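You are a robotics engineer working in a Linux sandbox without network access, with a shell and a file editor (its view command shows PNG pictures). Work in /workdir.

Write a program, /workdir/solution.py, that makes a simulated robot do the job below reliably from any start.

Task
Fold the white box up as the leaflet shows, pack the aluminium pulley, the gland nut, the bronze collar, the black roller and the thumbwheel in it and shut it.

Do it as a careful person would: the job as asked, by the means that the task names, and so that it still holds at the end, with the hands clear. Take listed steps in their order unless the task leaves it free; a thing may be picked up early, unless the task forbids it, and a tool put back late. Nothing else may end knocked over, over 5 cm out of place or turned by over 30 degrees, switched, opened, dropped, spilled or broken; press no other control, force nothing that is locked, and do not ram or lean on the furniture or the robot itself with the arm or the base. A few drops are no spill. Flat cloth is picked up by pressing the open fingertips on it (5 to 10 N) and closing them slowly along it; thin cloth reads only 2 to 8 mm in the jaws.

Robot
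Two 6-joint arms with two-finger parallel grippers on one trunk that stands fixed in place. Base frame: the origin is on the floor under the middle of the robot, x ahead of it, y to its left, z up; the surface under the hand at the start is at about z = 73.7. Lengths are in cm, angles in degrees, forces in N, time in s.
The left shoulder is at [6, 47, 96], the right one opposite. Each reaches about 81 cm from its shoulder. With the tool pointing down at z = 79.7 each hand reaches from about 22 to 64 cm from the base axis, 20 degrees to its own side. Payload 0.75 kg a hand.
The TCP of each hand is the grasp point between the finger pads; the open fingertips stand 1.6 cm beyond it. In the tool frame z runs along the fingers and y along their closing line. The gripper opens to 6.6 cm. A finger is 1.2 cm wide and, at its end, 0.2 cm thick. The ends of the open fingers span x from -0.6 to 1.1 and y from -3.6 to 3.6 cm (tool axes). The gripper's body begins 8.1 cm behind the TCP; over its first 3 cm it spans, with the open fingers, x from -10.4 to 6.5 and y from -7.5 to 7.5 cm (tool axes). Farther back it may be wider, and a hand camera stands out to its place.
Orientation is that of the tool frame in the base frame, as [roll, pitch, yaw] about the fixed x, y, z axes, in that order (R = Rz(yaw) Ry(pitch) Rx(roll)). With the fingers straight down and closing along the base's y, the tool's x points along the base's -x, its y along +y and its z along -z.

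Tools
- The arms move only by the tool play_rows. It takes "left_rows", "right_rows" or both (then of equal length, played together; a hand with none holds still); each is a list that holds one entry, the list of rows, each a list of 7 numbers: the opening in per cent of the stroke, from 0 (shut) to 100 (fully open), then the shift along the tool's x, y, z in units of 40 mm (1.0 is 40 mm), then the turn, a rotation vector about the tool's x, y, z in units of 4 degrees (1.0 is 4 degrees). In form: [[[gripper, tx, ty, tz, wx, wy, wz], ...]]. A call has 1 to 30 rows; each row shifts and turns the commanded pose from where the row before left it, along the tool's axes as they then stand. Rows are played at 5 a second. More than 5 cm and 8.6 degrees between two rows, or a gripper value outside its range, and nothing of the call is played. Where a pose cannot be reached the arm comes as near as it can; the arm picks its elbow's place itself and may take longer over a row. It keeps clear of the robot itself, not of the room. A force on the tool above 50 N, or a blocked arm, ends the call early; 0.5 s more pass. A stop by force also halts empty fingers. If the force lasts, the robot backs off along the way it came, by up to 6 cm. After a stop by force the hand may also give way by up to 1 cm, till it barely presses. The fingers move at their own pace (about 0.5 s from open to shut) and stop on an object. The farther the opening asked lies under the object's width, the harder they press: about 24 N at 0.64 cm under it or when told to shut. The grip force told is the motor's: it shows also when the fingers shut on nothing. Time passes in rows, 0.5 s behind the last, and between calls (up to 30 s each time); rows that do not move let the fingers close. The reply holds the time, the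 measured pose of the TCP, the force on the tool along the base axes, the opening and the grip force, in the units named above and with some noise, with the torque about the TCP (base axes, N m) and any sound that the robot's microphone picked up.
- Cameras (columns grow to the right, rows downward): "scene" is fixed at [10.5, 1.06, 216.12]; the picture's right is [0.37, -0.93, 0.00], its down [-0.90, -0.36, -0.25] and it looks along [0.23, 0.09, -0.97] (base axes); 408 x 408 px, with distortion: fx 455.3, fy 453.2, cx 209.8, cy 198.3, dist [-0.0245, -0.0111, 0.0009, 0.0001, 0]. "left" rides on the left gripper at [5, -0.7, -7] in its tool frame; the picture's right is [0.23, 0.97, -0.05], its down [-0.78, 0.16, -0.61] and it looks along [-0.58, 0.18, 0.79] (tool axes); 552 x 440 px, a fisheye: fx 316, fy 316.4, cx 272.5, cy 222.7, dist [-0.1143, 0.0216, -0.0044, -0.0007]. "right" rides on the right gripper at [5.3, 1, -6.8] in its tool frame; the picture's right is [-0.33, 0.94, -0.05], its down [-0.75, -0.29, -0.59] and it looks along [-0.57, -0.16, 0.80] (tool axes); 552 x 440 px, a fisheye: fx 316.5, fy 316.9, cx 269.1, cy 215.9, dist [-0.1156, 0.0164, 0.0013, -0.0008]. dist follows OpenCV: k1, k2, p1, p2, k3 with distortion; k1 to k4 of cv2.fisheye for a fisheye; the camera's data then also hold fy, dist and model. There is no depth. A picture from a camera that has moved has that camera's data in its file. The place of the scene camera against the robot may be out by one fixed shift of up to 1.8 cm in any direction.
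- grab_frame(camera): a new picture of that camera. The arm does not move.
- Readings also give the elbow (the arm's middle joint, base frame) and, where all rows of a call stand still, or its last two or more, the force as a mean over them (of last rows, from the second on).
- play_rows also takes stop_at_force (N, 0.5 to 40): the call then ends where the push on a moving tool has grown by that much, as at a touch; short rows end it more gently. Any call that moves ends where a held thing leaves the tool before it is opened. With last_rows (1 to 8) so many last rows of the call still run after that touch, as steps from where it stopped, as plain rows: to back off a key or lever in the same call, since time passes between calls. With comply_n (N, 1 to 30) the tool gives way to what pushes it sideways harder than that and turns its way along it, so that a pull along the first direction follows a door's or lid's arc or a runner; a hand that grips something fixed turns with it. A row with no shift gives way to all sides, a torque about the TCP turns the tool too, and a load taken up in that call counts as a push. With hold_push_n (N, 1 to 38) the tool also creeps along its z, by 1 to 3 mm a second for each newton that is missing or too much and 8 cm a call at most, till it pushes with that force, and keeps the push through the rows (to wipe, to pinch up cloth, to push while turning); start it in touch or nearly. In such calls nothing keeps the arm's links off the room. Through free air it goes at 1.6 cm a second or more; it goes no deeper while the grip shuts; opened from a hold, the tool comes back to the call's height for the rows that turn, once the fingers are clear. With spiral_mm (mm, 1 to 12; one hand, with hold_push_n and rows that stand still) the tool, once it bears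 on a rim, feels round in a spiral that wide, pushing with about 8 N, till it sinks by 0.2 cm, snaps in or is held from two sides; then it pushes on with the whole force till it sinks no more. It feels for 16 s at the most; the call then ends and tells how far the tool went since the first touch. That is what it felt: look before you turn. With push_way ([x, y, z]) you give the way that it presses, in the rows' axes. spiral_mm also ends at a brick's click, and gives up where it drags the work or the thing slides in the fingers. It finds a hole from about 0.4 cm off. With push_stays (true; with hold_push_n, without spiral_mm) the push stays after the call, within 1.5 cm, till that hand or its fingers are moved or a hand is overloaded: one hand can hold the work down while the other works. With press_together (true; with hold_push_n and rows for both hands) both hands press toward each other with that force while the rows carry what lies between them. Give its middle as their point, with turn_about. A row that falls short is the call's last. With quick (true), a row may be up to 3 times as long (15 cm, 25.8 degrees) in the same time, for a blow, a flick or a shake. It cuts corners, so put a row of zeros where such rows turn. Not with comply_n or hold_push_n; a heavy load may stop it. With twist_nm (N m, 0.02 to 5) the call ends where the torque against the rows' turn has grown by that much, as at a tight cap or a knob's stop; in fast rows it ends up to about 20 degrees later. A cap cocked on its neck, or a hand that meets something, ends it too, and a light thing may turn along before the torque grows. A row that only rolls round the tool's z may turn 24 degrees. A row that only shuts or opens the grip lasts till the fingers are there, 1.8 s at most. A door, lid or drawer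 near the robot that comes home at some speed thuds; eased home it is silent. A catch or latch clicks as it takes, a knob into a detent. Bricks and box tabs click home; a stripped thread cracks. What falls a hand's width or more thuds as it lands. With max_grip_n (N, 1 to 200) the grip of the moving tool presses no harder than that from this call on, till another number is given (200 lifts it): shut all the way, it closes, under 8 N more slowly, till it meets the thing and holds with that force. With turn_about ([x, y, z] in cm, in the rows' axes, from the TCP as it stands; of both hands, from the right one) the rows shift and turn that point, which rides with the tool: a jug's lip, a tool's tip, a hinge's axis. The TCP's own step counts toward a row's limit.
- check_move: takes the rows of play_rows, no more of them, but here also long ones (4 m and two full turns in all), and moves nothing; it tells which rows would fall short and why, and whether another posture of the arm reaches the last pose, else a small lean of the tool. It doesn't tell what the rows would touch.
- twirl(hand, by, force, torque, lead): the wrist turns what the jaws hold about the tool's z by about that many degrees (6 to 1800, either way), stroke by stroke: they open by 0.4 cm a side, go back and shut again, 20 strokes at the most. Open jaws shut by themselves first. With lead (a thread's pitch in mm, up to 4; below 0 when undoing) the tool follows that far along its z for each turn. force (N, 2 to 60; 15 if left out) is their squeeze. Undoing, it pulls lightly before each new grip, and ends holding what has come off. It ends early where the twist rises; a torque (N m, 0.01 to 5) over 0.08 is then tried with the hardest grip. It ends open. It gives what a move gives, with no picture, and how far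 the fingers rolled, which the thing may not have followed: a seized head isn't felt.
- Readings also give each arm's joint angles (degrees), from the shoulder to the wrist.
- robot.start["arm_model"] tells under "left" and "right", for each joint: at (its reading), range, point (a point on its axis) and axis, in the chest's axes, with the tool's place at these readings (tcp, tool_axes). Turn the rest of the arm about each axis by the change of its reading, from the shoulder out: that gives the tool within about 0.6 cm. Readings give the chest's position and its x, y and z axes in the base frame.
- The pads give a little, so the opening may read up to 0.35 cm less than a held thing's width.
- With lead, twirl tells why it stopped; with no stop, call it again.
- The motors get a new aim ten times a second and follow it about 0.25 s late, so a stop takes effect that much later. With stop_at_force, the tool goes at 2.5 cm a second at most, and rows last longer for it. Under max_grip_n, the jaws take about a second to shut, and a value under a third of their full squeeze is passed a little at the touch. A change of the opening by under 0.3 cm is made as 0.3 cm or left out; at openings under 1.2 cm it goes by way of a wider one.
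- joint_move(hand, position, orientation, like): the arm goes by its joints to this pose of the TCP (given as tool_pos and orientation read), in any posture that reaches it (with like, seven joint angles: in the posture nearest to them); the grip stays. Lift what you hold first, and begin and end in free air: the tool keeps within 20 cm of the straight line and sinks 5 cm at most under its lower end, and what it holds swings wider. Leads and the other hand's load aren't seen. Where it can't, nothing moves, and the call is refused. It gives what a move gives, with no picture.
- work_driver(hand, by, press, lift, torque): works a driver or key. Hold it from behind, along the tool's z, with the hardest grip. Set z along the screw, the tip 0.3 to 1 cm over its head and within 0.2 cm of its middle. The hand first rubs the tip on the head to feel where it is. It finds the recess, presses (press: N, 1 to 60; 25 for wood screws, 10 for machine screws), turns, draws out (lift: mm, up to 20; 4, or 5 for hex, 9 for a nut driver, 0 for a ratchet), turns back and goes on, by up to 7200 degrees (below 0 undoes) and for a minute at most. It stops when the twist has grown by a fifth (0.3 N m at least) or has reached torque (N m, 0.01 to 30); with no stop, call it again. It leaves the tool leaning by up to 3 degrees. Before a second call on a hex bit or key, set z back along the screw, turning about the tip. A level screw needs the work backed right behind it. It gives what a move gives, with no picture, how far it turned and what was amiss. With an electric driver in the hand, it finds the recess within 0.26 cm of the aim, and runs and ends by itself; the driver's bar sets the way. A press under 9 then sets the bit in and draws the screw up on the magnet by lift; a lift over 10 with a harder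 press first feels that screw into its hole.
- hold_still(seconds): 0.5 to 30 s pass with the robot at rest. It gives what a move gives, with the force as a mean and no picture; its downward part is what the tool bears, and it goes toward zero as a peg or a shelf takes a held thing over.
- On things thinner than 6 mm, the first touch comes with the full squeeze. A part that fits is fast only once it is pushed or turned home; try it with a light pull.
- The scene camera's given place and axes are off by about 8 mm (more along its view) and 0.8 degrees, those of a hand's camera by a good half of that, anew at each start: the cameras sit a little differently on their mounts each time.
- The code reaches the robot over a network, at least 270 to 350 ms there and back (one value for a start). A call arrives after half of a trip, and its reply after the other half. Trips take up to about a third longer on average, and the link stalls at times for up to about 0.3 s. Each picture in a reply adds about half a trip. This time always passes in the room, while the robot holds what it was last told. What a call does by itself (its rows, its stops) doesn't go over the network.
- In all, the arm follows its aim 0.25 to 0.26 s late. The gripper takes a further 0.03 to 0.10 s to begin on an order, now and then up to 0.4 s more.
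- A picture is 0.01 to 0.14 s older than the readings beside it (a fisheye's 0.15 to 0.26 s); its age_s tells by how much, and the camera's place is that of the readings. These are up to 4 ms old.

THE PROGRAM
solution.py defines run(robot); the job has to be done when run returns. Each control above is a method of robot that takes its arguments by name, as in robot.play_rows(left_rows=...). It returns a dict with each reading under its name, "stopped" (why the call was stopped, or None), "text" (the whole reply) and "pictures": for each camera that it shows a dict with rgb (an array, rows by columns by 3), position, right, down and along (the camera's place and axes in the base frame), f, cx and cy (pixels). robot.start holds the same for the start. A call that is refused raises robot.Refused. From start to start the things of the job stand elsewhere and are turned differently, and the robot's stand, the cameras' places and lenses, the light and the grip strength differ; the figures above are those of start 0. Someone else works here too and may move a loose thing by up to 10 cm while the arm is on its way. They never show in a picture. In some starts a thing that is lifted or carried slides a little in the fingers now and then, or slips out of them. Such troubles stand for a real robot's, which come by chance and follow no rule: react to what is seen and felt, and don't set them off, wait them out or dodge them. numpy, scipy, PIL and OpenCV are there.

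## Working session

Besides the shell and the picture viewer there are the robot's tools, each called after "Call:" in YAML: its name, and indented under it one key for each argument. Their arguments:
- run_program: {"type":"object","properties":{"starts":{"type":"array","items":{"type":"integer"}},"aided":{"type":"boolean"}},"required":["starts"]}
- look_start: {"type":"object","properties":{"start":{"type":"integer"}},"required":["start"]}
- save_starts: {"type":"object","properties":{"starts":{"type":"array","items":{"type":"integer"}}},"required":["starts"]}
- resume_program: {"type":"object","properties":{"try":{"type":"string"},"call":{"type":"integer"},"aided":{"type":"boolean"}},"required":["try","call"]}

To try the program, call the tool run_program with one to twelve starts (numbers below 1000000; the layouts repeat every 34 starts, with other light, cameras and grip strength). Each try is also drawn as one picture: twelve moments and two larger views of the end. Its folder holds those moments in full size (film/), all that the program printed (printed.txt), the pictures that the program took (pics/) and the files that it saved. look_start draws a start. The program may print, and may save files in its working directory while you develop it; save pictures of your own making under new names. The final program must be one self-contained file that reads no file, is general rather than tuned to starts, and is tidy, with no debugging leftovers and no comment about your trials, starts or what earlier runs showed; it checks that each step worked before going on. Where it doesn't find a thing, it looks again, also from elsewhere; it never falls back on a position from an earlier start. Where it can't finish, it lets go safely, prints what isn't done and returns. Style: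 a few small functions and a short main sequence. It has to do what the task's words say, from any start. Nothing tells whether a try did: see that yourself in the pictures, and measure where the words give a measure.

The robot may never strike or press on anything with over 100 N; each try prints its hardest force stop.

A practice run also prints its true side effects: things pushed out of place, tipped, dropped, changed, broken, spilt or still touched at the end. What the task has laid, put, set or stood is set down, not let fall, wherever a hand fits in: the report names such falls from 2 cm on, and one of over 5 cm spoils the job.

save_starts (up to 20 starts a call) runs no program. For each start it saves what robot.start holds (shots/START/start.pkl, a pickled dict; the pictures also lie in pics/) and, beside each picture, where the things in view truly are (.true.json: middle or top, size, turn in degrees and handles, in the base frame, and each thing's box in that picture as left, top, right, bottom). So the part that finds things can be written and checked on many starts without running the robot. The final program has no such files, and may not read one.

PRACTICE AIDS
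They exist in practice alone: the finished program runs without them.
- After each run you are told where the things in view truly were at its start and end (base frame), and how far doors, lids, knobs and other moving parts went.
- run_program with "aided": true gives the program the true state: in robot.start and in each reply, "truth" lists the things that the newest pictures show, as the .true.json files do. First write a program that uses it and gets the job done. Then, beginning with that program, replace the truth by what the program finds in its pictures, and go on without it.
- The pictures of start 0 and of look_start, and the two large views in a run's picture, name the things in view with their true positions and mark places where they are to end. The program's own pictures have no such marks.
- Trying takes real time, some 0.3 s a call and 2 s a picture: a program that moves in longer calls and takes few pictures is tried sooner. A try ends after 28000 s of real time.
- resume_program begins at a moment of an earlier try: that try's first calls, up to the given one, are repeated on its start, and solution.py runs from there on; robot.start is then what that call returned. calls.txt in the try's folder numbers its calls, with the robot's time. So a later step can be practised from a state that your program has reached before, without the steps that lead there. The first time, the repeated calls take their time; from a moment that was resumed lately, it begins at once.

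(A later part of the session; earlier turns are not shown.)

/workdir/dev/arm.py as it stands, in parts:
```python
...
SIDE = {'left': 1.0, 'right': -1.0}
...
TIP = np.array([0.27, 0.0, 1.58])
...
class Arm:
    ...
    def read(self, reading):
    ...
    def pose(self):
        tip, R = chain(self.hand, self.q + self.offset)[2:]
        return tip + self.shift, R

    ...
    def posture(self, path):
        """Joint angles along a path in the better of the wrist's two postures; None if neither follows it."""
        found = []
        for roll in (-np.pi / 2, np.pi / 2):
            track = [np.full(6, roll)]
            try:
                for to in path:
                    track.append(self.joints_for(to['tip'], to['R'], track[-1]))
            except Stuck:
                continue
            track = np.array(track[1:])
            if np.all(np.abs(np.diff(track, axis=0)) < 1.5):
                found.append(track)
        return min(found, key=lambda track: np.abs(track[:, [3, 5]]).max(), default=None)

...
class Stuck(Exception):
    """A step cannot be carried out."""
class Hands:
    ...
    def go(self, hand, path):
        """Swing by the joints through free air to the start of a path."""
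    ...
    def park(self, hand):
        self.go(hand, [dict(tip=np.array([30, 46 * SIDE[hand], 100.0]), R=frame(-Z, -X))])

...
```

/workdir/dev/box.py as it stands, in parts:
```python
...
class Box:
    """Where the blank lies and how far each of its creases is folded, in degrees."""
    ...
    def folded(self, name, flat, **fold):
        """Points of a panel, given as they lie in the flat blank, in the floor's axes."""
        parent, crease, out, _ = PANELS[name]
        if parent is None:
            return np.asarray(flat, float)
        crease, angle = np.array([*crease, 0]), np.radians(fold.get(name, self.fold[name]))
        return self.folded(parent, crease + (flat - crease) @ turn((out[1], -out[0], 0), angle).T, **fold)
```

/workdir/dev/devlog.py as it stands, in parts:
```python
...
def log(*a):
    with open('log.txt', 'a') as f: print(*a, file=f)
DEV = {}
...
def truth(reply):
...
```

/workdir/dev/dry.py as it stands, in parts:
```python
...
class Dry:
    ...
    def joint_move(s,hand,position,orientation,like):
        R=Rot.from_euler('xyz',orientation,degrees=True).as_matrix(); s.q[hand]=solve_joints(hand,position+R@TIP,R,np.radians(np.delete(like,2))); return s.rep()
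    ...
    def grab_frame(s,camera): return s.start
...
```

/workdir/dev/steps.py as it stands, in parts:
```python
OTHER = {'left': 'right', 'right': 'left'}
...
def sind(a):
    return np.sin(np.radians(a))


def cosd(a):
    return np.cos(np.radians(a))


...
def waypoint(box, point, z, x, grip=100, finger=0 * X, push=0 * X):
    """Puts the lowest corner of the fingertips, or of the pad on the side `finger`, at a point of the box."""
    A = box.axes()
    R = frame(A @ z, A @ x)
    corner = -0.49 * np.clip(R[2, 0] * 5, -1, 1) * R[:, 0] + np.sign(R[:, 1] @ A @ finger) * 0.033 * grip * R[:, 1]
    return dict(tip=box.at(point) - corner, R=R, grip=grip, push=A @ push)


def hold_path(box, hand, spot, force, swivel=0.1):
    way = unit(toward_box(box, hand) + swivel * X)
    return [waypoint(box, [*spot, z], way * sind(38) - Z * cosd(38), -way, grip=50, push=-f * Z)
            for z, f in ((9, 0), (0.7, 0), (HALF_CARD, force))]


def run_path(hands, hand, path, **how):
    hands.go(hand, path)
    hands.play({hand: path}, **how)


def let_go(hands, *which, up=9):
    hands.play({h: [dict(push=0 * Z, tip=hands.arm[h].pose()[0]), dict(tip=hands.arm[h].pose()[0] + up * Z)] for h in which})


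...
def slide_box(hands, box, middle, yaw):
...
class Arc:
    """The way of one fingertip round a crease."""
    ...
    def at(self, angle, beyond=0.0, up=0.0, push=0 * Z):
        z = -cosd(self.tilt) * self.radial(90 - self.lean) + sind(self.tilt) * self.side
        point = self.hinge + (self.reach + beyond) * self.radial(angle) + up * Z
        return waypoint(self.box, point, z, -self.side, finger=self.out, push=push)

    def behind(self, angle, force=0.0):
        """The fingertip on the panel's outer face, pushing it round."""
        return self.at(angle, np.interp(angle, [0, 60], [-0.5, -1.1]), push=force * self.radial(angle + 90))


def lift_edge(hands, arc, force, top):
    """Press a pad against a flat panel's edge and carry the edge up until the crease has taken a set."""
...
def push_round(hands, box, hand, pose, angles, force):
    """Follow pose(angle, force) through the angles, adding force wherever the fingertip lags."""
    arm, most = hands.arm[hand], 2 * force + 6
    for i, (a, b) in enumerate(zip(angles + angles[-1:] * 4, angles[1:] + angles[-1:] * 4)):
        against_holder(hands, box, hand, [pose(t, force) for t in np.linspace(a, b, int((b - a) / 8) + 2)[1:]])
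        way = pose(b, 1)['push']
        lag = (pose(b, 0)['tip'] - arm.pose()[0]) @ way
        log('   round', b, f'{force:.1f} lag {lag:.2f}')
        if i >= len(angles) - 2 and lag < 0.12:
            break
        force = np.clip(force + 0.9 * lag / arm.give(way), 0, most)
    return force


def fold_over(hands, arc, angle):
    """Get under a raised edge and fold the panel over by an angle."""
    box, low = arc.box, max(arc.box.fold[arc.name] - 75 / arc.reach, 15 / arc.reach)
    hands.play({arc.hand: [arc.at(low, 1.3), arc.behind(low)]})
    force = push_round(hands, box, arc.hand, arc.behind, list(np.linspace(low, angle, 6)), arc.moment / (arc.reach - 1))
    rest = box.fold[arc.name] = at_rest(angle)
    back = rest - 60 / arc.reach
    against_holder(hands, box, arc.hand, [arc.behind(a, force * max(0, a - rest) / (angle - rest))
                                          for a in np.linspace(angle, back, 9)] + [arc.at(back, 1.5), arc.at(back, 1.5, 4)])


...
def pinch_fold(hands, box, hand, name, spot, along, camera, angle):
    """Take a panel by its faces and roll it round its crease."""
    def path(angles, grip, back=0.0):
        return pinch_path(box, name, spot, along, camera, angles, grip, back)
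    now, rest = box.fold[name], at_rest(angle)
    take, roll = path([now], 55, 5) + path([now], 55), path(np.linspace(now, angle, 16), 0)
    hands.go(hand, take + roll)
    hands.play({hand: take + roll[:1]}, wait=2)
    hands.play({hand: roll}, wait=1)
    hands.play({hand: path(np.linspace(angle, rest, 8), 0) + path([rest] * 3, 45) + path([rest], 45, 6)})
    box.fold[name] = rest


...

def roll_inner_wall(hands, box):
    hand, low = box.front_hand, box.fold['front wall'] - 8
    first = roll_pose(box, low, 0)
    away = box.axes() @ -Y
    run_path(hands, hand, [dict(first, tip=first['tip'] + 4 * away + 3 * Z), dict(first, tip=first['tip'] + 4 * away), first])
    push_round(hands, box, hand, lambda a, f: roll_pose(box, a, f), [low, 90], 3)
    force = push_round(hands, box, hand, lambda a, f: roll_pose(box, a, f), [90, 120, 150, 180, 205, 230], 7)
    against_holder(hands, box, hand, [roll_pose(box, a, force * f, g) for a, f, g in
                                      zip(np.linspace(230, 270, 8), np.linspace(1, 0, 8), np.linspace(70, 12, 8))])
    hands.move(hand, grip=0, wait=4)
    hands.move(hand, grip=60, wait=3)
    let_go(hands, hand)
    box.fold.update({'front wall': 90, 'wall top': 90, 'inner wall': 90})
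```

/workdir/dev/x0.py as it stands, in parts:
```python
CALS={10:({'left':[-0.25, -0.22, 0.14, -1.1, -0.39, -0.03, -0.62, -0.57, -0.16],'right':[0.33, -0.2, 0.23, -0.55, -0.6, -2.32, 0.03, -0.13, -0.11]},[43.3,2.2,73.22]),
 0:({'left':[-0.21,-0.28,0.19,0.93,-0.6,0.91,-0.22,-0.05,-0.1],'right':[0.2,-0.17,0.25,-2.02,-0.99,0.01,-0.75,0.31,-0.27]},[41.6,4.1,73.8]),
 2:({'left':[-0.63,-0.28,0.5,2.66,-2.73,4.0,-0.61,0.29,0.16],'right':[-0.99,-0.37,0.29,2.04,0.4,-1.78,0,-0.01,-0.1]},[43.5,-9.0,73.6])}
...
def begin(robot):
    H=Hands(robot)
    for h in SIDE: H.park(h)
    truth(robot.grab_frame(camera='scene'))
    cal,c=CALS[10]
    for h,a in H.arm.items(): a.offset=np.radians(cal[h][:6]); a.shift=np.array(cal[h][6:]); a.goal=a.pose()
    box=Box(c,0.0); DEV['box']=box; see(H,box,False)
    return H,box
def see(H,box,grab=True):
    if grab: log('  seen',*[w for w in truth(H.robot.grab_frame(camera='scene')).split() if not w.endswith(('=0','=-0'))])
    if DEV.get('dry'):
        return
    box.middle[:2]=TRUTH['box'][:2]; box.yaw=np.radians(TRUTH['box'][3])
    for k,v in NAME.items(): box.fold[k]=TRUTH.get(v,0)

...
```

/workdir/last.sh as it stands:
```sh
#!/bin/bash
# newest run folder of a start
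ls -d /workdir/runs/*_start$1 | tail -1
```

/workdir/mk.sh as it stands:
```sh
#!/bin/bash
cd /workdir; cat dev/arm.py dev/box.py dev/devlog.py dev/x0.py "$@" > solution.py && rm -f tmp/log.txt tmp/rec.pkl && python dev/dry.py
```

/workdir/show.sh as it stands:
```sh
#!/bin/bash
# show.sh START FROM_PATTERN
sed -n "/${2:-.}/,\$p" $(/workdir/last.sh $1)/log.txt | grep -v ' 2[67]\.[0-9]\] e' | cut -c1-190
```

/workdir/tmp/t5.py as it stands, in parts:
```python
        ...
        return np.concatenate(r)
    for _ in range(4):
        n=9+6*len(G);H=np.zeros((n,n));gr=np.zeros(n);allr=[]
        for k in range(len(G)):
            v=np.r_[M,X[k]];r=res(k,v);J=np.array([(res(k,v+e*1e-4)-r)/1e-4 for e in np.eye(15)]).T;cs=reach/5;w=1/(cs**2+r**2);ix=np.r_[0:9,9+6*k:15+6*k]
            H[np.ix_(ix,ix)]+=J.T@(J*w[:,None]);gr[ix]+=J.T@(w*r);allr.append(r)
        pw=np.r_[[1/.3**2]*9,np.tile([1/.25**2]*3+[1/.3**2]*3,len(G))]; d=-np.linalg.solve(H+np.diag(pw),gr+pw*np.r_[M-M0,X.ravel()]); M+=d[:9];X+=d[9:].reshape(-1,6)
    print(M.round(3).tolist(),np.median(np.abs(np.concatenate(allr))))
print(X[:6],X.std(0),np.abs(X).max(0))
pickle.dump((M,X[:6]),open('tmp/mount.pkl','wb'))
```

```bash
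cd /workdir
grep -n -E ' 14[5-9]\.[0-9] s' runs/021_start10/calls.txt
cat > dev/e11.py <<'E'
def look(H,box,*hs):
    for h in hs: H.park(h)
    see(H,box)
def raise_flat(H,box,arc,spot,angle,forces,top=42):
    log('==',arc.name); H.park(arc.hand)
    run_path(H,OTHER[arc.hand],hold_path(box,OTHER[arc.hand],spot,30)); see(H,box)
    H.go(arc.hand,[arc.at(0,1,9),arc.at(0,1)]+[arc.behind(a) for a in np.linspace(0,angle,5)]); truth(H.robot.grab_frame(camera=arc.hand))
    for f in forces:
        lift_edge(H,arc,f,top); see(H,box,False)
        if box.fold[arc.name]>5: break
    fold_over(H,arc,angle); let_go(H,OTHER[arc.hand]); look(H,box,*SIDE)
def main(robot):
    H,box=begin(robot); L,F=box.lid_hand,box.front_hand
    if DEV.get('dry'): box.middle[:2]=37.5,-0.6
    DEV['quiet']=1
    for end,hand,sy in (('front',F,-1),('back',L,1)):
        H.park(hand)
        run_path(H,OTHER[hand],hold_path(box,OTHER[hand],(0,-16*sy),25))
        for side,s in (('far',1),('near',-1)):
            log('==',side,end); see(H,box); box.fold[side+' side']=88
            pinch_fold(H,box,hand,f'{side} {end} ear',(13.5*s,11.6*sy),-s*X,s,155 if sy<0 else 162); H.park(hand)
        let_go(H,OTHER[hand])
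    look(H,box,L,F); DEV['quiet']=0
    raise_flat(H,box,Arc(box,F,'front wall',0,10.7,25),(0,3),80,(12,16,20),35)
    log('== roll'); run_path(H,L,hold_path(box,L,(0,4),30)); see(H,box)
    roll_inner_wall(H,box); let_go(H,L); look(H,box,L,F)
E
./mk.sh dev/steps.py dev/e11.py
```

```text
69:69 146.0 s play_rows
70:70 146.3 s grab_frame
71:71 148.5 s joint_moveTraceback (most recent call last):
  File "/workdir/dev/dry.py", line 25, in <module>
    G['TRUTH'].update({k:10 for k in G['SHORT'].values()},box=(43.3,2.2,73.2,0,0)); G['DEV']['dry']=1; os.chdir('/workdir/tmp'); d=Dry(); G['run'](d); print('ok',d.t)
                                                                                                                                          ~~~~~~~~^^^
  File "/workdir/solution.py", line 321, in run
    if DEV.get('dry'): return main(robot)
                              ~~~~^^^^^^^
  File "/workdir/solution.py", line 516, in main
    pinch_fold(H,box,hand,f'{side} {end} ear',(13.5*s,11.6*sy),-s*X,s,155 if sy<0 else 162); H.park(hand)
    ~~~~~~~~~~^^^^^^^^^^^^^^^^^^^^^^^^^^^^^^^^^^^^^^^^^^^^^^^^^^^^^^^^^^^^^^^^^^^^^^^^^^^^^
  File "/workdir/solution.py", line 467, in pinch_fold
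    hands.go(hand, take + roll)
    ~~~~~~~~^^^^^^^^^^^^^^^^^^^
  File "/workdir/solution.py", line 169, in go
    raise Stuck(f'the {hand} hand cannot follow its path from {np.round(path[0]["tip"], 1)}')
<run_path>.Stuck: the left hand cannot follow its path from [47.9 11.  81.6]
```

```bash
cd /workdir && sed -i 's/155 if sy<0 else 162/155/; s/box.middle\[:2\]=37.5,-0.6/box.middle[:2]=36.5,0.5/' dev/e11.py && sed -i "s/    DEV\['quiet'\]=1/    DEV['quiet']=1; slide_box(H,box,(36,1),0); look(H,box,L,F)/" dev/e11.py && ./mk.sh dev/steps.py dev/e11.py
```

```text
ok 48
```

Call:
resume_program:
  try: "021_start10"
  call: 69
  aided: true

```text
start 10: the program ran to its end; ended at 377 s after 95 calls; force stops 0; side effects: none; picture: runs/022_start10/film.png
truly, at the start (base frame, cm): white box middle [43.3, 2.2, 73.2], turned 0.0 degrees; aluminium pulley middle [31.8, 33.6, 74.0], turned -11.0 degrees; white box inside top [43.3, 2.4, 73.4], turned 0.0 degrees; gland nut middle [35.7, -20.8, 74.0], turned 179.0 degrees; bronze collar middle [32.6, 43.3, 74.1], turned -45.0 degrees; black roller middle [51.7, -25.6, 74.0], turned 5.0 degrees; thumbwheel middle [51.8, -33.1, 73.9], turned -58.0 degrees; white box left front ear middle [30.5, -8.5, 73.2], turned to -0.0 degrees (shut 90.0, open 0.0); white box wall top middle [43.2, -11.4, 73.2], turned to -0.0 degrees (shut 90.0, open 0.0); white box inner wall middle [43.2, -14.2, 73.2], turned to -0.0 degrees (shut 90.0, open 0.0); white box front wall middle [43.2, -8.5, 73.2], turned to -0.0 degrees (shut 90.0, open 0.0); white box left side middle [30.6, 2.3, 73.2], turned to 0.0 degrees (shut 90.0, open 0.0); white box left back ear middle [30.7, 13.0, 73.2], turned to 0.0 degrees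 (shut 90.0, open 0.0); white box left lid wing middle [31.8, 23.5, 73.2], turned to 0.0 degrees (shut 90.0, open 0.0); white box back wall middle [43.4, 12.9, 73.2], turned to -0.0 degrees (shut 90.0, open 0.0); white box lid middle [43.4, 23.1, 73.2], turned to 0.0 degrees (shut 90.0, open 0.0)
truly, at the end (base frame, cm): white box middle [38.0, -0.3, 73.2], turned 3.0 degrees; aluminium pulley middle [30.9, 35.6, 74.0], turned -13.0 degrees; white box inside top [38.0, -0.2, 73.4], turned 3.0 degrees; gland nut middle [35.2, -23.0, 74.8], turned -101.0 degrees; bronze collar middle [32.6, 43.3, 74.1], turned -45.0 degrees; black roller middle [51.7, -25.6, 74.0], turned 5.0 degrees; thumbwheel middle [51.8, -33.1, 73.9], turned -58.0 degrees; white box lid flap middle [36.4, 30.3, 73.2], turned to 0.1 degrees (shut 90.0, open 0.0); white box lid middle [36.9, 20.6, 73.2], turned to -0.0 degrees (shut 90.0, open 0.0); white box left lid wing middle [25.3, 20.3, 73.2], turned to 0.1 degrees (shut 90.0, open 0.0); white box right lid wing middle [48.6, 21.5, 73.2], turned to 0.1 degrees (shut 90.0, open 0.0); white box inner wall middle [38.6, -10.2, 80.0], turned to 50.5 degrees (shut 90.0, open 0.0); white box wall top middle [38.6, -11.6, 77.7], turned to 23.0 degrees (shut 90.0, open 0.0); white box left front ear middle [30.6, -8.9, 76.3], turned to 83.2 degrees (shut 90.0, open 0.0)
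truly, parts that move: white box left front ear turns from 90 (shut) to 0 (open) degrees: -0 at the start, -10.8 to 154.3 on the way, 83.2 at the end; white box wall top turns from 90 (shut) to 0 (open) degrees: -0 at the start, -0.3 to 46.4 on the way, 23 at the end; white box inner wall turns from 90 (shut) to 0 (open) degrees: -0 at the start, -0.9 to 89.2 on the way, 50.5 at the end; white box front wall turns from 90 (shut) to 0 (open) degrees: -0 at the start, -2.1 to 95.3 on the way, 53.2 at the end; white box left side turns from 90 (shut) to 0 (open) degrees: 0 at the start, 0 to 139.8 on the way, 77.8 at the end; white box left back ear turns from 90 (shut) to 0 (open) degrees: 0 at the start, -10.8 to 153.9 on the way, 82 at the end; white box left lid wing turns from 90 (shut) to 0 (open) degrees: 0 at the start, 0 to 0.1 on the way, 0.1 at the end; white box back wall turns from 90 (shut) to 0 (open) degrees: -0 at the start, -0.1 to 0.2 on the way, 0 at the end
```

```bash
cd /workdir && ./show.sh 10 '== near back'
```

```text
== near back
  seen Ls=78 Rs=80 Lbe=-1 Rbe=83 Lfe=83 Rfe=84 box=(37.3, 0.4, 73.2, 2.2, 0)
  seen Ls=78 Rs=80 F=-1 Lbe=83 Rbe=83 Lfe=83 Rfe=84 box=(37.4, 0.5, 73.3, 1.6, 0)
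== front wall
289 Ls=78 F=-1 Lbe=83 Rbe=83 Lfe=83 Rfe=84 box=(37.4,0.5,73.3,1.6,0) 
291 l[-0.0 2.8 9.8] e[-0.05 0.14 0.46] F[-6 6 3] w3.0  
294 l[0.0 2.6 0.5] e[-0.00 0.00 0.03] F[-6 6 27] w3.3 F=0 box=(37.4,0.3,73.2,1.6,0) 
  seen Ls=78 Rs=80 Lbe=83 Rbe=83 Lfe=83 Rfe=84 box=(37.4, 0.3, 73.2, 1.6, 0)
296 r[-0.2 -17.1 10.7] e[-0.15 -0.27 0.29] F[-8 -6 1] w3.3 box=(37.5,0.3,73.2,1.5,0) 
300 r[0.1 -15.9 1.3] e[0.06 -0.04 0.04] F[-5 -16 11] w6.6 box=(37.5,0.2,73.2,1.5,0) 
304 l[0.0 2.7 0.5] e[0.00 -0.19 0.03] F[0 0 22] w3.3 r[0.1 -16.7 5.0] e[0.11 -0.05 -0.03] F[3 1 4] w6.6 F=4 box=(37.4,0.1,73.2,1.1,0) I=-1 
307 l[-0.2 2.5 0.5] e[-0.23 -0.51 0.03] F[1 8 22] w3.3 r[-1.2 -14.0 1.5] e[-1.21 1.88 0.18] F[-3 -7 4] w6.6 F=14 T=5 box=(37.2,-0.1,73.2,1.4,0) I=3 
311 l[-0.5 2.5 0.5] e[-0.74 -0.88 0.02] F[0 -4 22] w3.3 r[0.1 -16.7 5.1] e[0.07 -0.05 0.06] F[2 1 4] w6.6 F=12 T=1 box=(36.6,-0.5,73.2,0.4,0) I=0 
312 r[-0.1 -15.2 2.3] e[-0.11 0.10 -0.03] F[-8 -5 4] w6.6  
314 r[0.0 -14.3 5.0] e[0.02 0.22 0.10] F[-1 -1 -7] w6.6 F=23 T=4 I=2 
   round 20.31252336448598 3.2 lag -0.17
315 r[-0.0 -13.1 7.0] e[-0.03 0.07 -0.09] F[-1 -2 -9] w6.6 F=34 T=6 I=5 
   round 35.234392523364484 1.9 lag 0.03
316 r[-0.0 -11.3 8.8] e[-0.04 0.07 -0.03] F[-1 -2 -8] w6.6 F=46 T=8 box=(36.7,-0.5,73.2,0.4,0) I=6 
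   round 50.156261682242985 2.1 lag -0.02
318 r[-0.0 -9.2 10.1] e[-0.04 -0.01 0.03] F[-8 -11 1] w6.6 F=60 
   round 65.07813084112149 2.0 lag -0.00
319 r[-0.0 -6.8 10.9] e[-0.02 0.05 0.00] F[-8 -10 -0] w6.6 Ls=77 F=75 Rfe=86 
   round 80.0 2.0 lag -0.05
322 r[0.1 -15.2 12.2] e[0.09 0.00 -0.07] F[-1 -1 -7] w6.6 F=36 Rfe=84 T=2 I=1 
326 l[0.1 2.8 9.6] e[0.02 0.04 0.10] F[-0 1 -7] w3.3 box=(36.9,-0.4,73.2,0.8,0) 
  seen Ls=77 Rs=80 F=36 Lbe=83 Rbe=83 Lfe=83 Rfe=84 T=2 box=(36.9, -0.4, 73.2, 0.9, 0) I=1
== roll
332 l[0.1 3.8 9.8] e[0.04 0.17 0.48] F[-6 6 4] w3.3 box=(36.9,-0.4,73.2,0.8,0) 
335 l[0.1 3.7 0.5] e[0.06 0.06 0.04] F[-8 8 27] w3.3 F=35 box=(37.0,-0.6,73.2,0.8,0) 
  seen Ls=77 Rs=80 F=35 Lbe=83 Rbe=83 Lfe=83 Rfe=84 T=2 box=(37.0, -0.6, 73.2, 0.8, 0) I=1
338 r[0.5 -23.2 5.9] e[0.53 0.06 0.63] F[2 0 5] w6.6  
340 r[0.0 -19.3 2.3] e[0.05 -0.05 0.03] F[-7 -6 5] w6.6  
342 r[-0.2 -10.8 7.6] e[-0.17 0.25 0.09] F[-6 -9 2] w6.6 Ls=76 F=89 Lfe=89 Rfe=89 T=6 box=(37.0,-0.7,73.2,0.8,0) I=4 
   round 90 3.0 lag -0.26
344 r[-0.4 -8.6 7.7] e[-0.39 0.56 0.15] F[-7 -10 4] w6.6 F=95 Lfe=111 Rfe=120 T=17 box=(37.0,-0.7,73.2,0.7,0) I=13 
   round 120 7.0 lag -0.43
346 r[-0.3 -7.4 6.7] e[-0.31 0.38 0.15] F[-9 -9 5] w6.6 Lfe=112 Rfe=122 T=42 
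   round 150 3.5 lag -0.06
348 l[0.1 3.9 0.5] e[0.21 0.09 0.03] F[-4 6 25] w3.3 r[-0.1 -6.8 6.1] e[-0.10 0.42 1.02] F[-10 -14 14] w6.5 Ls=78 Lfe=116 Rfe=123 T=46 box=(37.2,-0.6,73.2,1.0,0) I=27 
   round 180 2.7 lag 1.02
350 l[0.3 4.0 0.5] e[0.51 0.24 0.01] F[-3 3 25] w3.3 r[0.2 -6.7 5.8] e[0.15 0.71 2.02] F[-3 2 30] w6.5 Ls=79 Lfe=117 Rfe=121 T=38 box=(37.4,-0.4,73.2,1.4,0) I=44 
   round 205 12.1 lag 2.07
352 l[0.3 4.0 0.5] e[0.76 0.39 0.00] F[-5 -4 22] w3.3 r[0.2 -7.0 5.1] e[0.23 1.36 2.60] F[0 18 33] w6.6 Ls=84 F=93 Lfe=118 T=43 box=(37.7,-0.3,73.2,1.9,0) I=51 
   round 230 20.0 lag 2.61
353 F=92 box=(37.7,-0.3,73.2,1.7,0) I=53 
   round 230 20.0 lag 2.56
354 Ls=85 box=(37.8,-0.3,73.2,2.0,0) I=54 
   round 230 20.0 lag 2.50
355 r[0.0 -7.2 5.0] e[-0.01 1.12 2.46] F[-12 3 33] w6.6 I=55 
   round 230 20.0 lag 2.43
356 Ls=86 Lfe=117 T=42 I=56 
   round 230 20.0 lag 2.38
358 l[0.2 3.9 0.5] e[1.03 0.47 0.00] F[-2 5 23] w3.3 r[0.3 -6.2 4.7] e[0.32 1.45 3.13] F[-0 3 23] w4.0 Ls=87 F=91 Lbe=82 Lfe=113 Rfe=117 T=24 box=(38.1,-0.2,73.2,2.8,0) I=81 
365 r[0.1 -6.4 4.5] e[0.37 1.31 3.02] F[-2 0 23] w3.7 Lfe=109 Rfe=115 T=19 I=89 
366 r[0.2 -6.3 4.4] e[0.40 1.41 2.86] F[-1 0 18] w4.1 Ls=88 Lfe=110 Rfe=108 T=27 box=(38.1,-0.2,73.2,3.2,0) I=83 
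369 r[0.2 -6.3 13.4] e[-0.01 0.05 -0.02] F[0 0 -5] w4.0 Ls=78 F=53 Rfe=84 T=23 box=(38.1,-0.2,73.2,3.1,0) I=50 
372 l[-0.1 3.6 9.5] e[-0.04 -0.19 0.00] F[-1 -0 -6] w3.3 box=(38.0,-0.3,73.2,3.1,0) 
  seen Ls=78 Rs=80 F=53 Lbe=82 Rbe=83 Lfe=83 Rfe=84 T=23 box=(38.0, -0.3, 73.2, 3.0, 0) I=50
```

```bash
cd /workdir && grep -n -E ' 32[5-9]\.[0-9] s' runs/022_start10/calls.txt; head -3 runs/022_start10/calls.txt
python - <<'E'
s=open('dev/e11.py').read()
open('dev/x1.py','w').write(s[:s.index('def main')])
E
cat > dev/e12.py <<'E'
def roll_pose(box, angle, force, grip=100):
    front = np.interp(angle, [0, 88, 130, 160, 230, 270], [0, 88, 88, 80, 84, 90])
    way = angle + np.interp(angle, [90, 150, 180, 230], [0, 28, 15, 0])
    fold = {'front wall': front, 'wall top': (angle - front) / 2, 'inner wall': (angle - front) / 2}
    point = box.folded('inner wall', np.array([0, -17.5, -0.2]), **fold)
    lean = np.interp(angle, [90, 190], [35, 0])
    return waypoint(box, point, Y * sind(lean) - Z * cosd(lean), -X, grip, finger=Y, push=force * (Y * sind(way) + Z * cosd(way)))
def main(robot):
    H,box=begin(robot); L,F=box.lid_hand,box.front_hand
    if DEV.get('dry'): box.middle[:2]=36.5,0.5
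    log('== roll'); run_path(H,L,hold_path(box,L,(0,4),30)); see(H,box)
    roll_inner_wall(H,box); robot.grab_frame(camera=L); let_go(H,L); look(H,box,L,F)
E
./mk.sh dev/steps.py dev/x1.py dev/e12.py
```

```text
138:138 325.5 s play_rows
139:139 327.5 s joint_move
140:140 329.3 s joint_move
141:141 329.6 s grab_frame
1 1.8 s joint_move
2 3.8 s joint_move
3 4.1 s grab_frame
ok 13
```

Call:
resume_program:
  try: "022_start10"
  call: 140
  aided: true

```text
start 10: the program ran to its end; ended at 378 s after 27 calls; force stops 0; side effects: none; picture: runs/023_start10/film.png
truly, at the start (base frame, cm): white box middle [43.3, 2.2, 73.2], turned 0.0 degrees; aluminium pulley middle [31.8, 33.6, 74.0], turned -11.0 degrees; white box inside top [43.3, 2.4, 73.4], turned 0.0 degrees; gland nut middle [35.7, -20.8, 74.0], turned 179.0 degrees; bronze collar middle [32.6, 43.3, 74.1], turned -45.0 degrees; black roller middle [51.7, -25.6, 74.0], turned 5.0 degrees; thumbwheel middle [51.8, -33.1, 73.9], turned -58.0 degrees; white box left front ear middle [30.5, -8.5, 73.2], turned to -0.0 degrees (shut 90.0, open 0.0); white box wall top middle [43.2, -11.4, 73.2], turned to -0.0 degrees (shut 90.0, open 0.0); white box inner wall middle [43.2, -14.2, 73.2], turned to -0.0 degrees (shut 90.0, open 0.0); white box front wall middle [43.2, -8.5, 73.2], turned to -0.0 degrees (shut 90.0, open 0.0); white box left side middle [30.6, 2.3, 73.2], turned to 0.0 degrees (shut 90.0, open 0.0); white box left back ear middle [30.7, 13.0, 73.2], turned to 0.0 degrees (shut 90.0, open 0.0); white box left lid wing middle [31.8, 23.5, 73.2], turned to 0.0 degrees (shut 90.0, open 0.0); white box back wall middle [43.4, 12.9, 73.2], turned to -0.0 degrees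 (shut 90.0, open 0.0); white box lid middle [43.4, 23.1, 73.2], turned to 0.0 degrees (shut 90.0, open 0.0)
truly, at the end (base frame, cm): white box middle [38.1, 0.1, 73.2], turned 4.0 degrees; aluminium pulley middle [30.9, 35.6, 74.0], turned -13.0 degrees; white box inside top [38.1, 0.2, 73.4], turned 4.0 degrees; gland nut middle [34.5, -24.3, 74.0], turned -126.0 degrees; bronze collar middle [32.6, 43.3, 74.1], turned -45.0 degrees; black roller middle [51.7, -25.6, 74.0], turned 5.0 degrees; thumbwheel middle [51.8, -33.1, 73.9], turned -58.0 degrees; white box lid flap middle [35.9, 30.7, 73.2], turned to 0.1 degrees (shut 90.0, open 0.0); white box lid middle [36.6, 21.0, 73.2], turned to 0.0 degrees (shut 90.0, open 0.0); white box left lid wing middle [25.0, 20.5, 73.2], turned to 0.1 degrees (shut 90.0, open 0.0); white box right lid wing middle [48.2, 22.1, 73.2], turned to 0.1 degrees (shut 90.0, open 0.0); white box wall top middle [38.8, -11.1, 77.7], turned to 32.6 degrees (shut 90.0, open 0.0); white box inner wall middle [38.7, -9.5, 79.9], turned to 46.1 degrees (shut 90.0, open 0.0)
truly, parts that move: white box left front ear turns from 90 (shut) to 0 (open) degrees: -0 at the start, -1.5 to 153.7 on the way, 82.7 at the end; white box wall top turns from 90 (shut) to 0 (open) degrees: -0 at the start, -1.4 to 58.4 on the way, 32.6 at the end; white box inner wall turns from 90 (shut) to 0 (open) degrees: -0 at the start, -1.1 to 83.2 on the way, 46.1 at the end; white box front wall turns from 90 (shut) to 0 (open) degrees: -0 at the start, -3.3 to 94.7 on the way, 53.4 at the end; white box left side turns from 90 (shut) to 0 (open) degrees: 0 at the start, 0 to 90 on the way, 77.8 at the end; white box left back ear turns from 90 (shut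) to 0 (open) degrees: 0 at the start, -1.8 to 154.5 on the way, 80.9 at the end; white box left lid wing turns from 90 (shut) to 0 (open) degrees: 0 at the start, 0 to 0.1 on the way, 0.1 at the end; white box back wall turns from 90 (shut) to 0 (open) degrees: -0 at the start, -0.2 to 0.2 on the way, -0 at the end
```

```bash
cd /workdir && ./show.sh 10 'round 90'
```

```text
   round 90 3.0 lag -0.25
345 r[-0.4 -9.2 7.5] e[-0.39 0.30 -0.03] F[-8 -10 4] w6.6 I=11 T=13 box=(37.1,-0.4,73.2,1.0,0) Rs=78 Rfe=117 Lfe=109 F=94 
   round 120 7.0 lag -0.29
347 r[0.1 -8.7 7.0] e[0.08 -0.00 0.15] F[-8 -10 7] w6.6 I=13 T=30 Rfe=119 Lfe=110 F=95 
   round 150 4.0 lag 0.14
348 r[0.2 -8.2 6.0] e[0.20 0.01 0.49] F[-7 -8 10] w6.6 T=56 Ls=78 Rfe=116 Lfe=116 F=94 
   round 180 5.4 lag 0.48
350 l[0.2 3.8 0.5] e[0.32 0.01 0.02] F[-1 -1 24] w3.3 r[0.5 -8.0 6.0] e[0.45 0.26 1.87] F[-7 -5 27] w6.5 I=18 box=(37.3,-0.3,73.2,1.1,0) Rs=79 Ls=79 Rfe=117 Lfe=117 F=95 
   round 205 8.8 lag 1.67
352 l[0.5 4.0 0.5] e[0.72 0.31 0.03] F[1 -6 24] w3.3 r[0.8 -7.9 5.6] e[0.80 1.07 2.89] F[1 13 40] w6.6 I=35 T=48 box=(37.7,0.0,73.2,1.7,0) Rs=80 Ls=80 Rfe=118 F=94 
   round 230 17.7 lag 2.44
353 r[0.5 -8.3 5.1] e[0.44 0.65 2.39] F[-18 -4 34] w6.6 I=37 T=58 box=(37.7,0.0,73.2,2.1,0) Rs=86 Ls=86 Rfe=117 Lfe=118 F=92 
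   round 230 20.0 lag 2.00
354 I=38 box=(37.7,0.0,73.2,2.2,0) Lbe=82 Rs=87 Ls=87 F=91 
   round 230 20.0 lag 1.98
355 box=(37.8,0.1,73.2,2.2,0) 
   round 230 20.0 lag 1.94
356 box=(37.8,0.1,73.2,2.3,0) 
   round 230 20.0 lag 1.94
359 l[0.3 3.9 0.5] e[1.01 0.54 0.01] F[1 4 25] w3.2 r[0.9 -6.7 4.8] e[0.84 1.02 3.30] F[-11 -14 31] w2.9 I=68 T=40 box=(38.1,0.2,73.2,3.9,0) Lbe=81 Rs=83 Ls=90 Rfe=96 Lfe=115 
365 r[0.7 -6.9 4.6] e[0.86 0.92 3.05] F[-8 -12 30] w2.8 I=83 T=32 box=(38.1,0.2,73.2,4.0,0) Rfe=94 Lfe=108 
367 r[0.2 -7.0 2.3] e[0.39 0.84 0.76] F[-0 -1 6] w4.0 T=58 Rs=86 Ls=86 Rfe=89 Lfe=89 F=88 
369 r[0.1 -6.8 11.4] e[-0.10 0.20 0.09] F[0 -1 -5] w3.9 I=46 T=33 box=(38.1,0.2,73.2,4.2,0) Rs=80 Ls=78 Rfe=84 Lfe=83 F=54 
373 l[0.0 3.6 9.5] e[-0.01 -0.11 0.01] F[-0 -1 -5] w3.3 box=(38.1,0.1,73.2,4.0,0) F=53 
  seen I=46 T=33 box=(38.1, 0.1, 73.2, 4.0, 0) Rbe=83 Lbe=81 Rs=80 Ls=78 Rfe=84 Lfe=83 F=53
```

```bash
cd /workdir
python - <<'E'
s=open('dev/steps.py').read()
s=s.replace("2 * force + 6","2 * force + 12")
s=s.replace("""    take, roll = path([now], 55, 5) + path([now], 55), path(np.linspace(now, angle, 16), 0)
""","""    roll = path(np.linspace(0, angle, 16), 0)
    take = [dict(to, R=roll[0]['R']) for to in path([now], 100, 5) + path([now], 100) + path([now / 2], 60)]
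""")
s=s.replace("list(np.linspace(low, angle, 6))","list(np.linspace(low, min(angle, 138), 5)) + [angle]")
open('dev/steps.py','w').write(s)
s=open('dev/e12.py').read()
r=s[:s.index('def main')].replace("[0, 88, 88, 80, 84, 90]","[0, 88, 90, 88, 88, 90]").replace("[0, 28, 15, 0]","[0, 15, 10, 0]")
t=open('dev/steps.py').read()
t=t[:t.index('def roll_pose')]+r+'\n\n'+t[t.index('def roll_inner_wall'):]
open('dev/steps.py','w').write(t)
E
cat > dev/e13.py <<'E'
def main(robot):
    H,box=begin(robot); L,F=box.lid_hand,box.front_hand
    DEV['quiet']=1
    slide_box(H,box,(37.5,-4),0); see(H,box)
    raise_flat(H,box,Arc(box,F,'far side',-4,5.12,12,32),(-5,-3),162,(18,22,25))
    slide_box(H,box,(42,-3.5),0); see(H,box); DEV['quiet']=0
    raise_flat(H,box,Arc(box,F,'near side',-3,5.12,12,18),(5,-2),162,(18,22,25))
    DEV['quiet']=1; slide_box(H,box,(36,1.5),0); look(H,box,L,F)
    for end,hand,sy in (('front',F,-1),('back',L,1)):
        H.park(hand)
        run_path(H,OTHER[hand],hold_path(box,OTHER[hand],(0,-16*sy),25))
        for side,s in (('far',1),('near',-1)):
            log('==',side,end); see(H,box); box.fold[side+' side']=88.5
            pinch_fold(H,box,hand,f'{side} {end} ear',(13.5*s,11.6*sy),-s*X,s,155); H.park(hand)
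        let_go(H,OTHER[hand])
    look(H,box,L,F)
    raise_flat(H,box,Arc(box,F,'front wall',2.5,10.7,25),(2.5,3),80,(12,16,20),35)
    DEV['quiet']=0
    log('== roll'); run_path(H,L,hold_path(box,L,(0,4),30)); see(H,box)
    roll_inner_wall(H,box); robot.grab_frame(camera=L); let_go(H,L); look(H,box,L,F)
E
./mk.sh dev/steps.py dev/x1.py dev/e13.py
```

```text
ok 78
```

Call:
run_program:
  starts: [10]
  aided: true

```text
start 10: the program ran to its end; ended at 87 s after 42 calls; force stops 0; side effects: none; picture: runs/024_start10/film.png
truly, at the start (base frame, cm): white box middle [43.3, 2.2, 73.2], turned 0.0 degrees; aluminium pulley middle [31.8, 33.6, 74.0], turned -11.0 degrees; white box inside top [43.3, 2.4, 73.4], turned 0.0 degrees; gland nut middle [35.7, -20.8, 74.0], turned 179.0 degrees; bronze collar middle [32.6, 43.3, 74.1], turned -45.0 degrees; black roller middle [51.7, -25.6, 74.0], turned 5.0 degrees; thumbwheel middle [51.8, -33.1, 73.9], turned -58.0 degrees; white box left front ear middle [30.5, -8.5, 73.2], turned to -0.0 degrees (shut 90.0, open 0.0); white box wall top middle [43.2, -11.4, 73.2], turned to -0.0 degrees (shut 90.0, open 0.0); white box inner wall middle [43.2, -14.2, 73.2], turned to -0.0 degrees (shut 90.0, open 0.0); white box front wall middle [43.2, -8.5, 73.2], turned to -0.0 degrees (shut 90.0, open 0.0); white box left side middle [30.6, 2.3, 73.2], turned to 0.0 degrees (shut 90.0, open 0.0); white box left back ear middle [30.7, 13.0, 73.2], turned to 0.0 degrees (shut 90.0, open 0.0); white box left lid wing middle [31.8, 23.5, 73.2], turned to 0.0 degrees (shut 90.0, open 0.0); white box back wall middle [43.4, 12.9, 73.2], turned to -0.0 degrees (shut 90.0, open 0.0); white box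 lid middle [43.4, 23.1, 73.2], turned to 0.0 degrees (shut 90.0, open 0.0)
truly, at the end (base frame, cm): white box middle [41.9, -3.6, 73.2], turned -1.0 degrees; aluminium pulley middle [31.3, 33.7, 74.0], turned -17.0 degrees; white box inside top [42.0, -3.5, 73.4], turned -1.0 degrees; gland nut middle [35.6, -24.5, 74.0], turned -157.0 degrees; bronze collar middle [32.6, 43.3, 74.1], turned -45.0 degrees; black roller middle [51.7, -25.6, 74.0], turned 5.0 degrees; thumbwheel middle [51.8, -33.1, 73.9], turned -58.0 degrees; white box lid middle [42.2, 17.3, 73.2], turned to 0.0 degrees (shut 90.0, open 0.0); white box back wall middle [42.1, 7.1, 73.2], turned to -0.0 degrees (shut 90.0, open 0.0); white box lid flap middle [42.4, 27.0, 73.2], turned to 0.1 degrees (shut 90.0, open 0.0); white box right lid wing middle [53.9, 17.5, 73.2], turned to 0.0 degrees (shut 90.0, open 0.0); white box left lid wing middle [30.6, 17.8, 73.2], turned to 0.0 degrees (shut 90.0, open 0.0); white box right back ear middle [54.0, 6.2, 75.8], turned to -39.9 degrees (shut 90.0, open 0.0); white box left back ear middle [29.4, 7.2, 73.2], turned to 0.0 degrees (shut 90.0, open 0.0); white box right side middle [52.0, -3.8, 75.8], turned to 91.6 degrees (shut 90.0, open 0.0); white box left side middle [29.2, -3.5, 73.2], turned to 0.0 degrees (shut 90.0, open 0.0)
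truly, parts that move: white box left front ear turns from 90 (shut) to 0 (open) degrees: -0 at the start, -0 to -0 on the way, 0 at the end; white box wall top turns from 90 (shut) to 0 (open) degrees: -0 at the start, -0 to 0.2 on the way, 0.2 at the end; white box inner wall turns from 90 (shut) to 0 (open) degrees: -0 at the start, -0 to 0.1 on the way, 0.1 at the end; white box front wall turns from 90 (shut) to 0 (open) degrees: -0 at the start, -0 to 0.4 on the way, 0.2 at the end; white box left side turns from 90 (shut) to 0 (open) degrees: 0 at the start, 0 to 0 on the way, 0 at the end; white box left back ear turns from 90 (shut) to 0 (open) degrees: 0 at the start, 0 to 0 on the way, 0 at the end; white box left lid wing turns from 90 (shut) to 0 (open) degrees: 0 at the start, 0 to 0 on the way, 0 at the end; white box back wall turns from 90 (shut) to 0 (open) degrees: -0 at the start, -0 to -0 on the way, -0 at the end
```

```bash
cd /workdir && ./show.sh 10 '== near side' | grep -v '   round [0-9][0-9]\.'
```

```text
== near side
~~~~~^^^^^^^^^^^^^^^^^^^^^^^^^^^^^^^^^^^^^^^^^^^^^^^^^^^^^^^^^^
  File "solution.py", line 363, in run_path
    hands.go(hand, path)
    ~~~~~~~~^^^^^^^^^^^^
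  File "solution.py", line 172, in go
    reply = self.robot.joint_move(hand=hand, position=(tip - R @ TIP).tolist(),
                                  orientation=Rot.from_matrix(R).as_euler('xyz', degrees=True).tolist(),
                                  like=np.insert(np.degrees(q), 2, 0).tolist())
           ~~~~~~~~~~~~^^
Refused: it found no way there; nothing moved
```

```bash
cd /workdir && tail -4 runs/024_start10/calls.txt; cat > dev/e14.py <<'E'
def main(robot):
    H=Hands(robot)
    truth(robot.grab_frame(camera='scene'))
    cal,c=CALS[10]
    for h,a in H.arm.items(): a.offset=np.radians(cal[h][:6]); a.shift=np.array(cal[h][6:]); a.goal=a.pose()
    box=Box(c,0.0); DEV['box']=box; see(H,box,False); DEV['quiet']=1
    rng=np.random.default_rng(0)
    for i in range(40):
        spot=np.array([(5,-2),(0,20)][i%2] if i>2 else (5,-2))+(rng.normal(size=2)*1.5 if i>1 else 0)
        p=hold_path(box,'left',spot,30); q0=np.degrees(H.arm['left'].q).round()
        try: H.go('left',p); r='ok'
        except Stuck: continue
        except robot.Refused as e: r=str(e)
        log(i,spot.round(1),q0,np.degrees(H.arm['left'].posture(p)[0]).round(),r,H.reply['time_s'])
E
./mk.sh dev/steps.py dev/x1.py dev/e14.py
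```

```text
38 81.7 s play_rows
39 83.8 s play_rows
40 84.0 s grab_frame
41 86.3 s joint_move
ok 0
```

Call:
resume_program:
  try: "024_start10"
  call: 41
  aided: true

```text
start 10: the program ran to its end; ended at 192 s after 39 calls; force stops 0; side effects: none; picture: runs/025_start10/film.png
truly, at the start (base frame, cm): white box middle [43.3, 2.2, 73.2], turned 0.0 degrees; aluminium pulley middle [31.8, 33.6, 74.0], turned -11.0 degrees; white box inside top [43.3, 2.4, 73.4], turned 0.0 degrees; gland nut middle [35.7, -20.8, 74.0], turned 179.0 degrees; bronze collar middle [32.6, 43.3, 74.1], turned -45.0 degrees; black roller middle [51.7, -25.6, 74.0], turned 5.0 degrees; thumbwheel middle [51.8, -33.1, 73.9], turned -58.0 degrees; white box left front ear middle [30.5, -8.5, 73.2], turned to -0.0 degrees (shut 90.0, open 0.0); white box wall top middle [43.2, -11.4, 73.2], turned to -0.0 degrees (shut 90.0, open 0.0); white box inner wall middle [43.2, -14.2, 73.2], turned to -0.0 degrees (shut 90.0, open 0.0); white box front wall middle [43.2, -8.5, 73.2], turned to -0.0 degrees (shut 90.0, open 0.0); white box left side middle [30.6, 2.3, 73.2], turned to 0.0 degrees (shut 90.0, open 0.0); white box left back ear middle [30.7, 13.0, 73.2], turned to 0.0 degrees (shut 90.0, open 0.0); white box left lid wing middle [31.8, 23.5, 73.2], turned to 0.0 degrees (shut 90.0, open 0.0); white box back wall middle [43.4, 12.9, 73.2], turned to -0.0 degrees (shut 90.0, open 0.0); white box lid middle [43.4, 23.1, 73.2], turned to 0.0 degrees (shut 90.0, open 0.0)
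truly, at the end (base frame, cm): white box middle [42.0, -3.5, 73.2], turned -1.0 degrees; aluminium pulley middle [31.3, 33.7, 74.0], turned -17.0 degrees; white box inside top [42.0, -3.4, 73.4], turned -1.0 degrees; gland nut middle [35.8, -24.5, 74.0], turned -162.0 degrees; bronze collar middle [32.6, 43.3, 74.1], turned -45.0 degrees; black roller middle [51.7, -25.6, 74.0], turned 5.0 degrees; thumbwheel middle [51.8, -33.1, 73.9], turned -58.0 degrees; white box lid middle [42.3, 17.4, 73.2], turned to 0.0 degrees (shut 90.0, open 0.0); white box back wall middle [42.2, 7.2, 73.2], turned to -0.0 degrees (shut 90.0, open 0.0); white box right lid wing middle [54.0, 17.6, 73.2], turned to 0.0 degrees (shut 90.0, open 0.0); white box right back ear middle [54.1, 6.3, 75.8], turned to -39.9 degrees (shut 90.0, open 0.0); white box lid flap middle [42.4, 27.1, 73.2], turned to 0.1 degrees (shut 90.0, open 0.0); white box left lid wing middle [30.6, 17.9, 73.2], turned to 0.0 degrees (shut 90.0, open 0.0); white box left back ear middle [29.5, 7.3, 73.2], turned to 0.0 degrees (shut 90.0, open 0.0); white box right side middle [52.1, -3.7, 75.8], turned to 91.6 degrees (shut 90.0, open 0.0); white box left side middle [29.3, -3.4, 73.2], turned to 0.0 degrees (shut 90.0, open 0.0)
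truly, parts that move: white box left front ear turns from 90 (shut) to 0 (open) degrees: -0 at the start, -0 to -0 on the way, 0 at the end; white box wall top turns from 90 (shut) to 0 (open) degrees: -0 at the start, -0 to 0.2 on the way, 0.1 at the end; white box inner wall turns from 90 (shut) to 0 (open) degrees: -0 at the start, -0 to 0.1 on the way, 0.1 at the end; white box front wall turns from 90 (shut) to 0 (open) degrees: -0 at the start, -0 to 0.4 on the way, 0.1 at the end; white box left side turns from 90 (shut) to 0 (open) degrees: 0 at the start, 0 to 0 on the way, 0 at the end; white box left back ear turns from 90 (shut) to 0 (open) degrees: 0 at the start, 0 to 0 on the way, 0 at the end; white box left lid wing turns from 90 (shut) to 0 (open) degrees: 0 at the start, 0 to 0 on the way, 0 at the end; white box back wall turns from 90 (shut) to 0 (open) degrees: -0 at the start, -0 to -0 on the way, -0 at the end
```

```bash
cd /workdir && ./show.sh 10 | head -5;  ./show.sh 10 | grep -v ok; ./show.sh 10 | wc -l
```

```text
0 [ 5 -2] [  26.   25.  109. -122.  -39.   79.] [ 44.  54.  53.  34.  48. -58.] ok 90.3
1 [ 5 -2] [ 45.  53.  53.  34.  47. -58.] [ 44.  54.  53.  34.  48. -58.] ok 91.3
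2 [ 5.2 -2.2] [ 45.  53.  54.  34.  47. -58.] [ 44.  55.  51.  34.  48. -58.] ok 92.4
3 [ 1.  20.2] [ 45.  54.  52.  34.  48. -58.] [  25.   26.  107.   57.   41. -102.] ok 94.4
4 [ 4.2 -1.5] [  26.   27.  106.   56.   41. -101.] [ 45.  52.  58.  36.  46. -60.] ok 96.4
14 [ 6.4 -1.9] [  26.   24.  111. -120.  -38.   75.] [ 43.  57.  48.  34.  50. -58.] it found no way there; nothing moved 124.8
38
```

```bash
cd /workdir
python - <<'E'
s=open('dev/arm.py').read()
s=s.replace("key=lambda track: np.abs(track[:, [3, 5]]).max()","key=lambda track: -track[:, 4].mean()")
s=s.replace("""        reply = self.robot.joint_move(hand=hand, position=(tip - R @ TIP).tolist(),
                                      orientation=Rot.from_matrix(R).as_euler('xyz', degrees=True).tolist(),
                                      like=np.insert(np.degrees(q), 2, 0).tolist())
""","""        for _ in range(4):
            try:
                reply = self.robot.joint_move(hand=hand, position=(tip - R @ TIP).tolist(),
                                              orientation=Rot.from_matrix(R).as_euler('xyz', degrees=True).tolist(),
                                              like=np.insert(np.degrees(q), 2, 0).tolist())
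                break
            except self.robot.Refused:
                continue
        else:
            raise Stuck(f'the {hand} arm finds no way to {np.round(tip, 1)}')
""")
open('dev/arm.py','w').write(s)
s=open('dev/e13.py').read()
s=s.replace("""    slide_box(H,box,(37.5,-4),0); see(H,box)
    raise_flat(H,box,Arc(box,F,'far side',-4,5.12,12,32),(-5,-3),162,(18,22,25))
    slide_box(H,box,(42,-3.5),0); see(H,box); DEV['quiet']=0
""","    DEV['quiet']=0\n    if DEV.get('dry'): box.middle[:2]=42,-3.5\n")
open('dev/e14.py','w').write(s)
E
./mk.sh dev/steps.py dev/x1.py dev/e14.py
```

```text
ok 59
```

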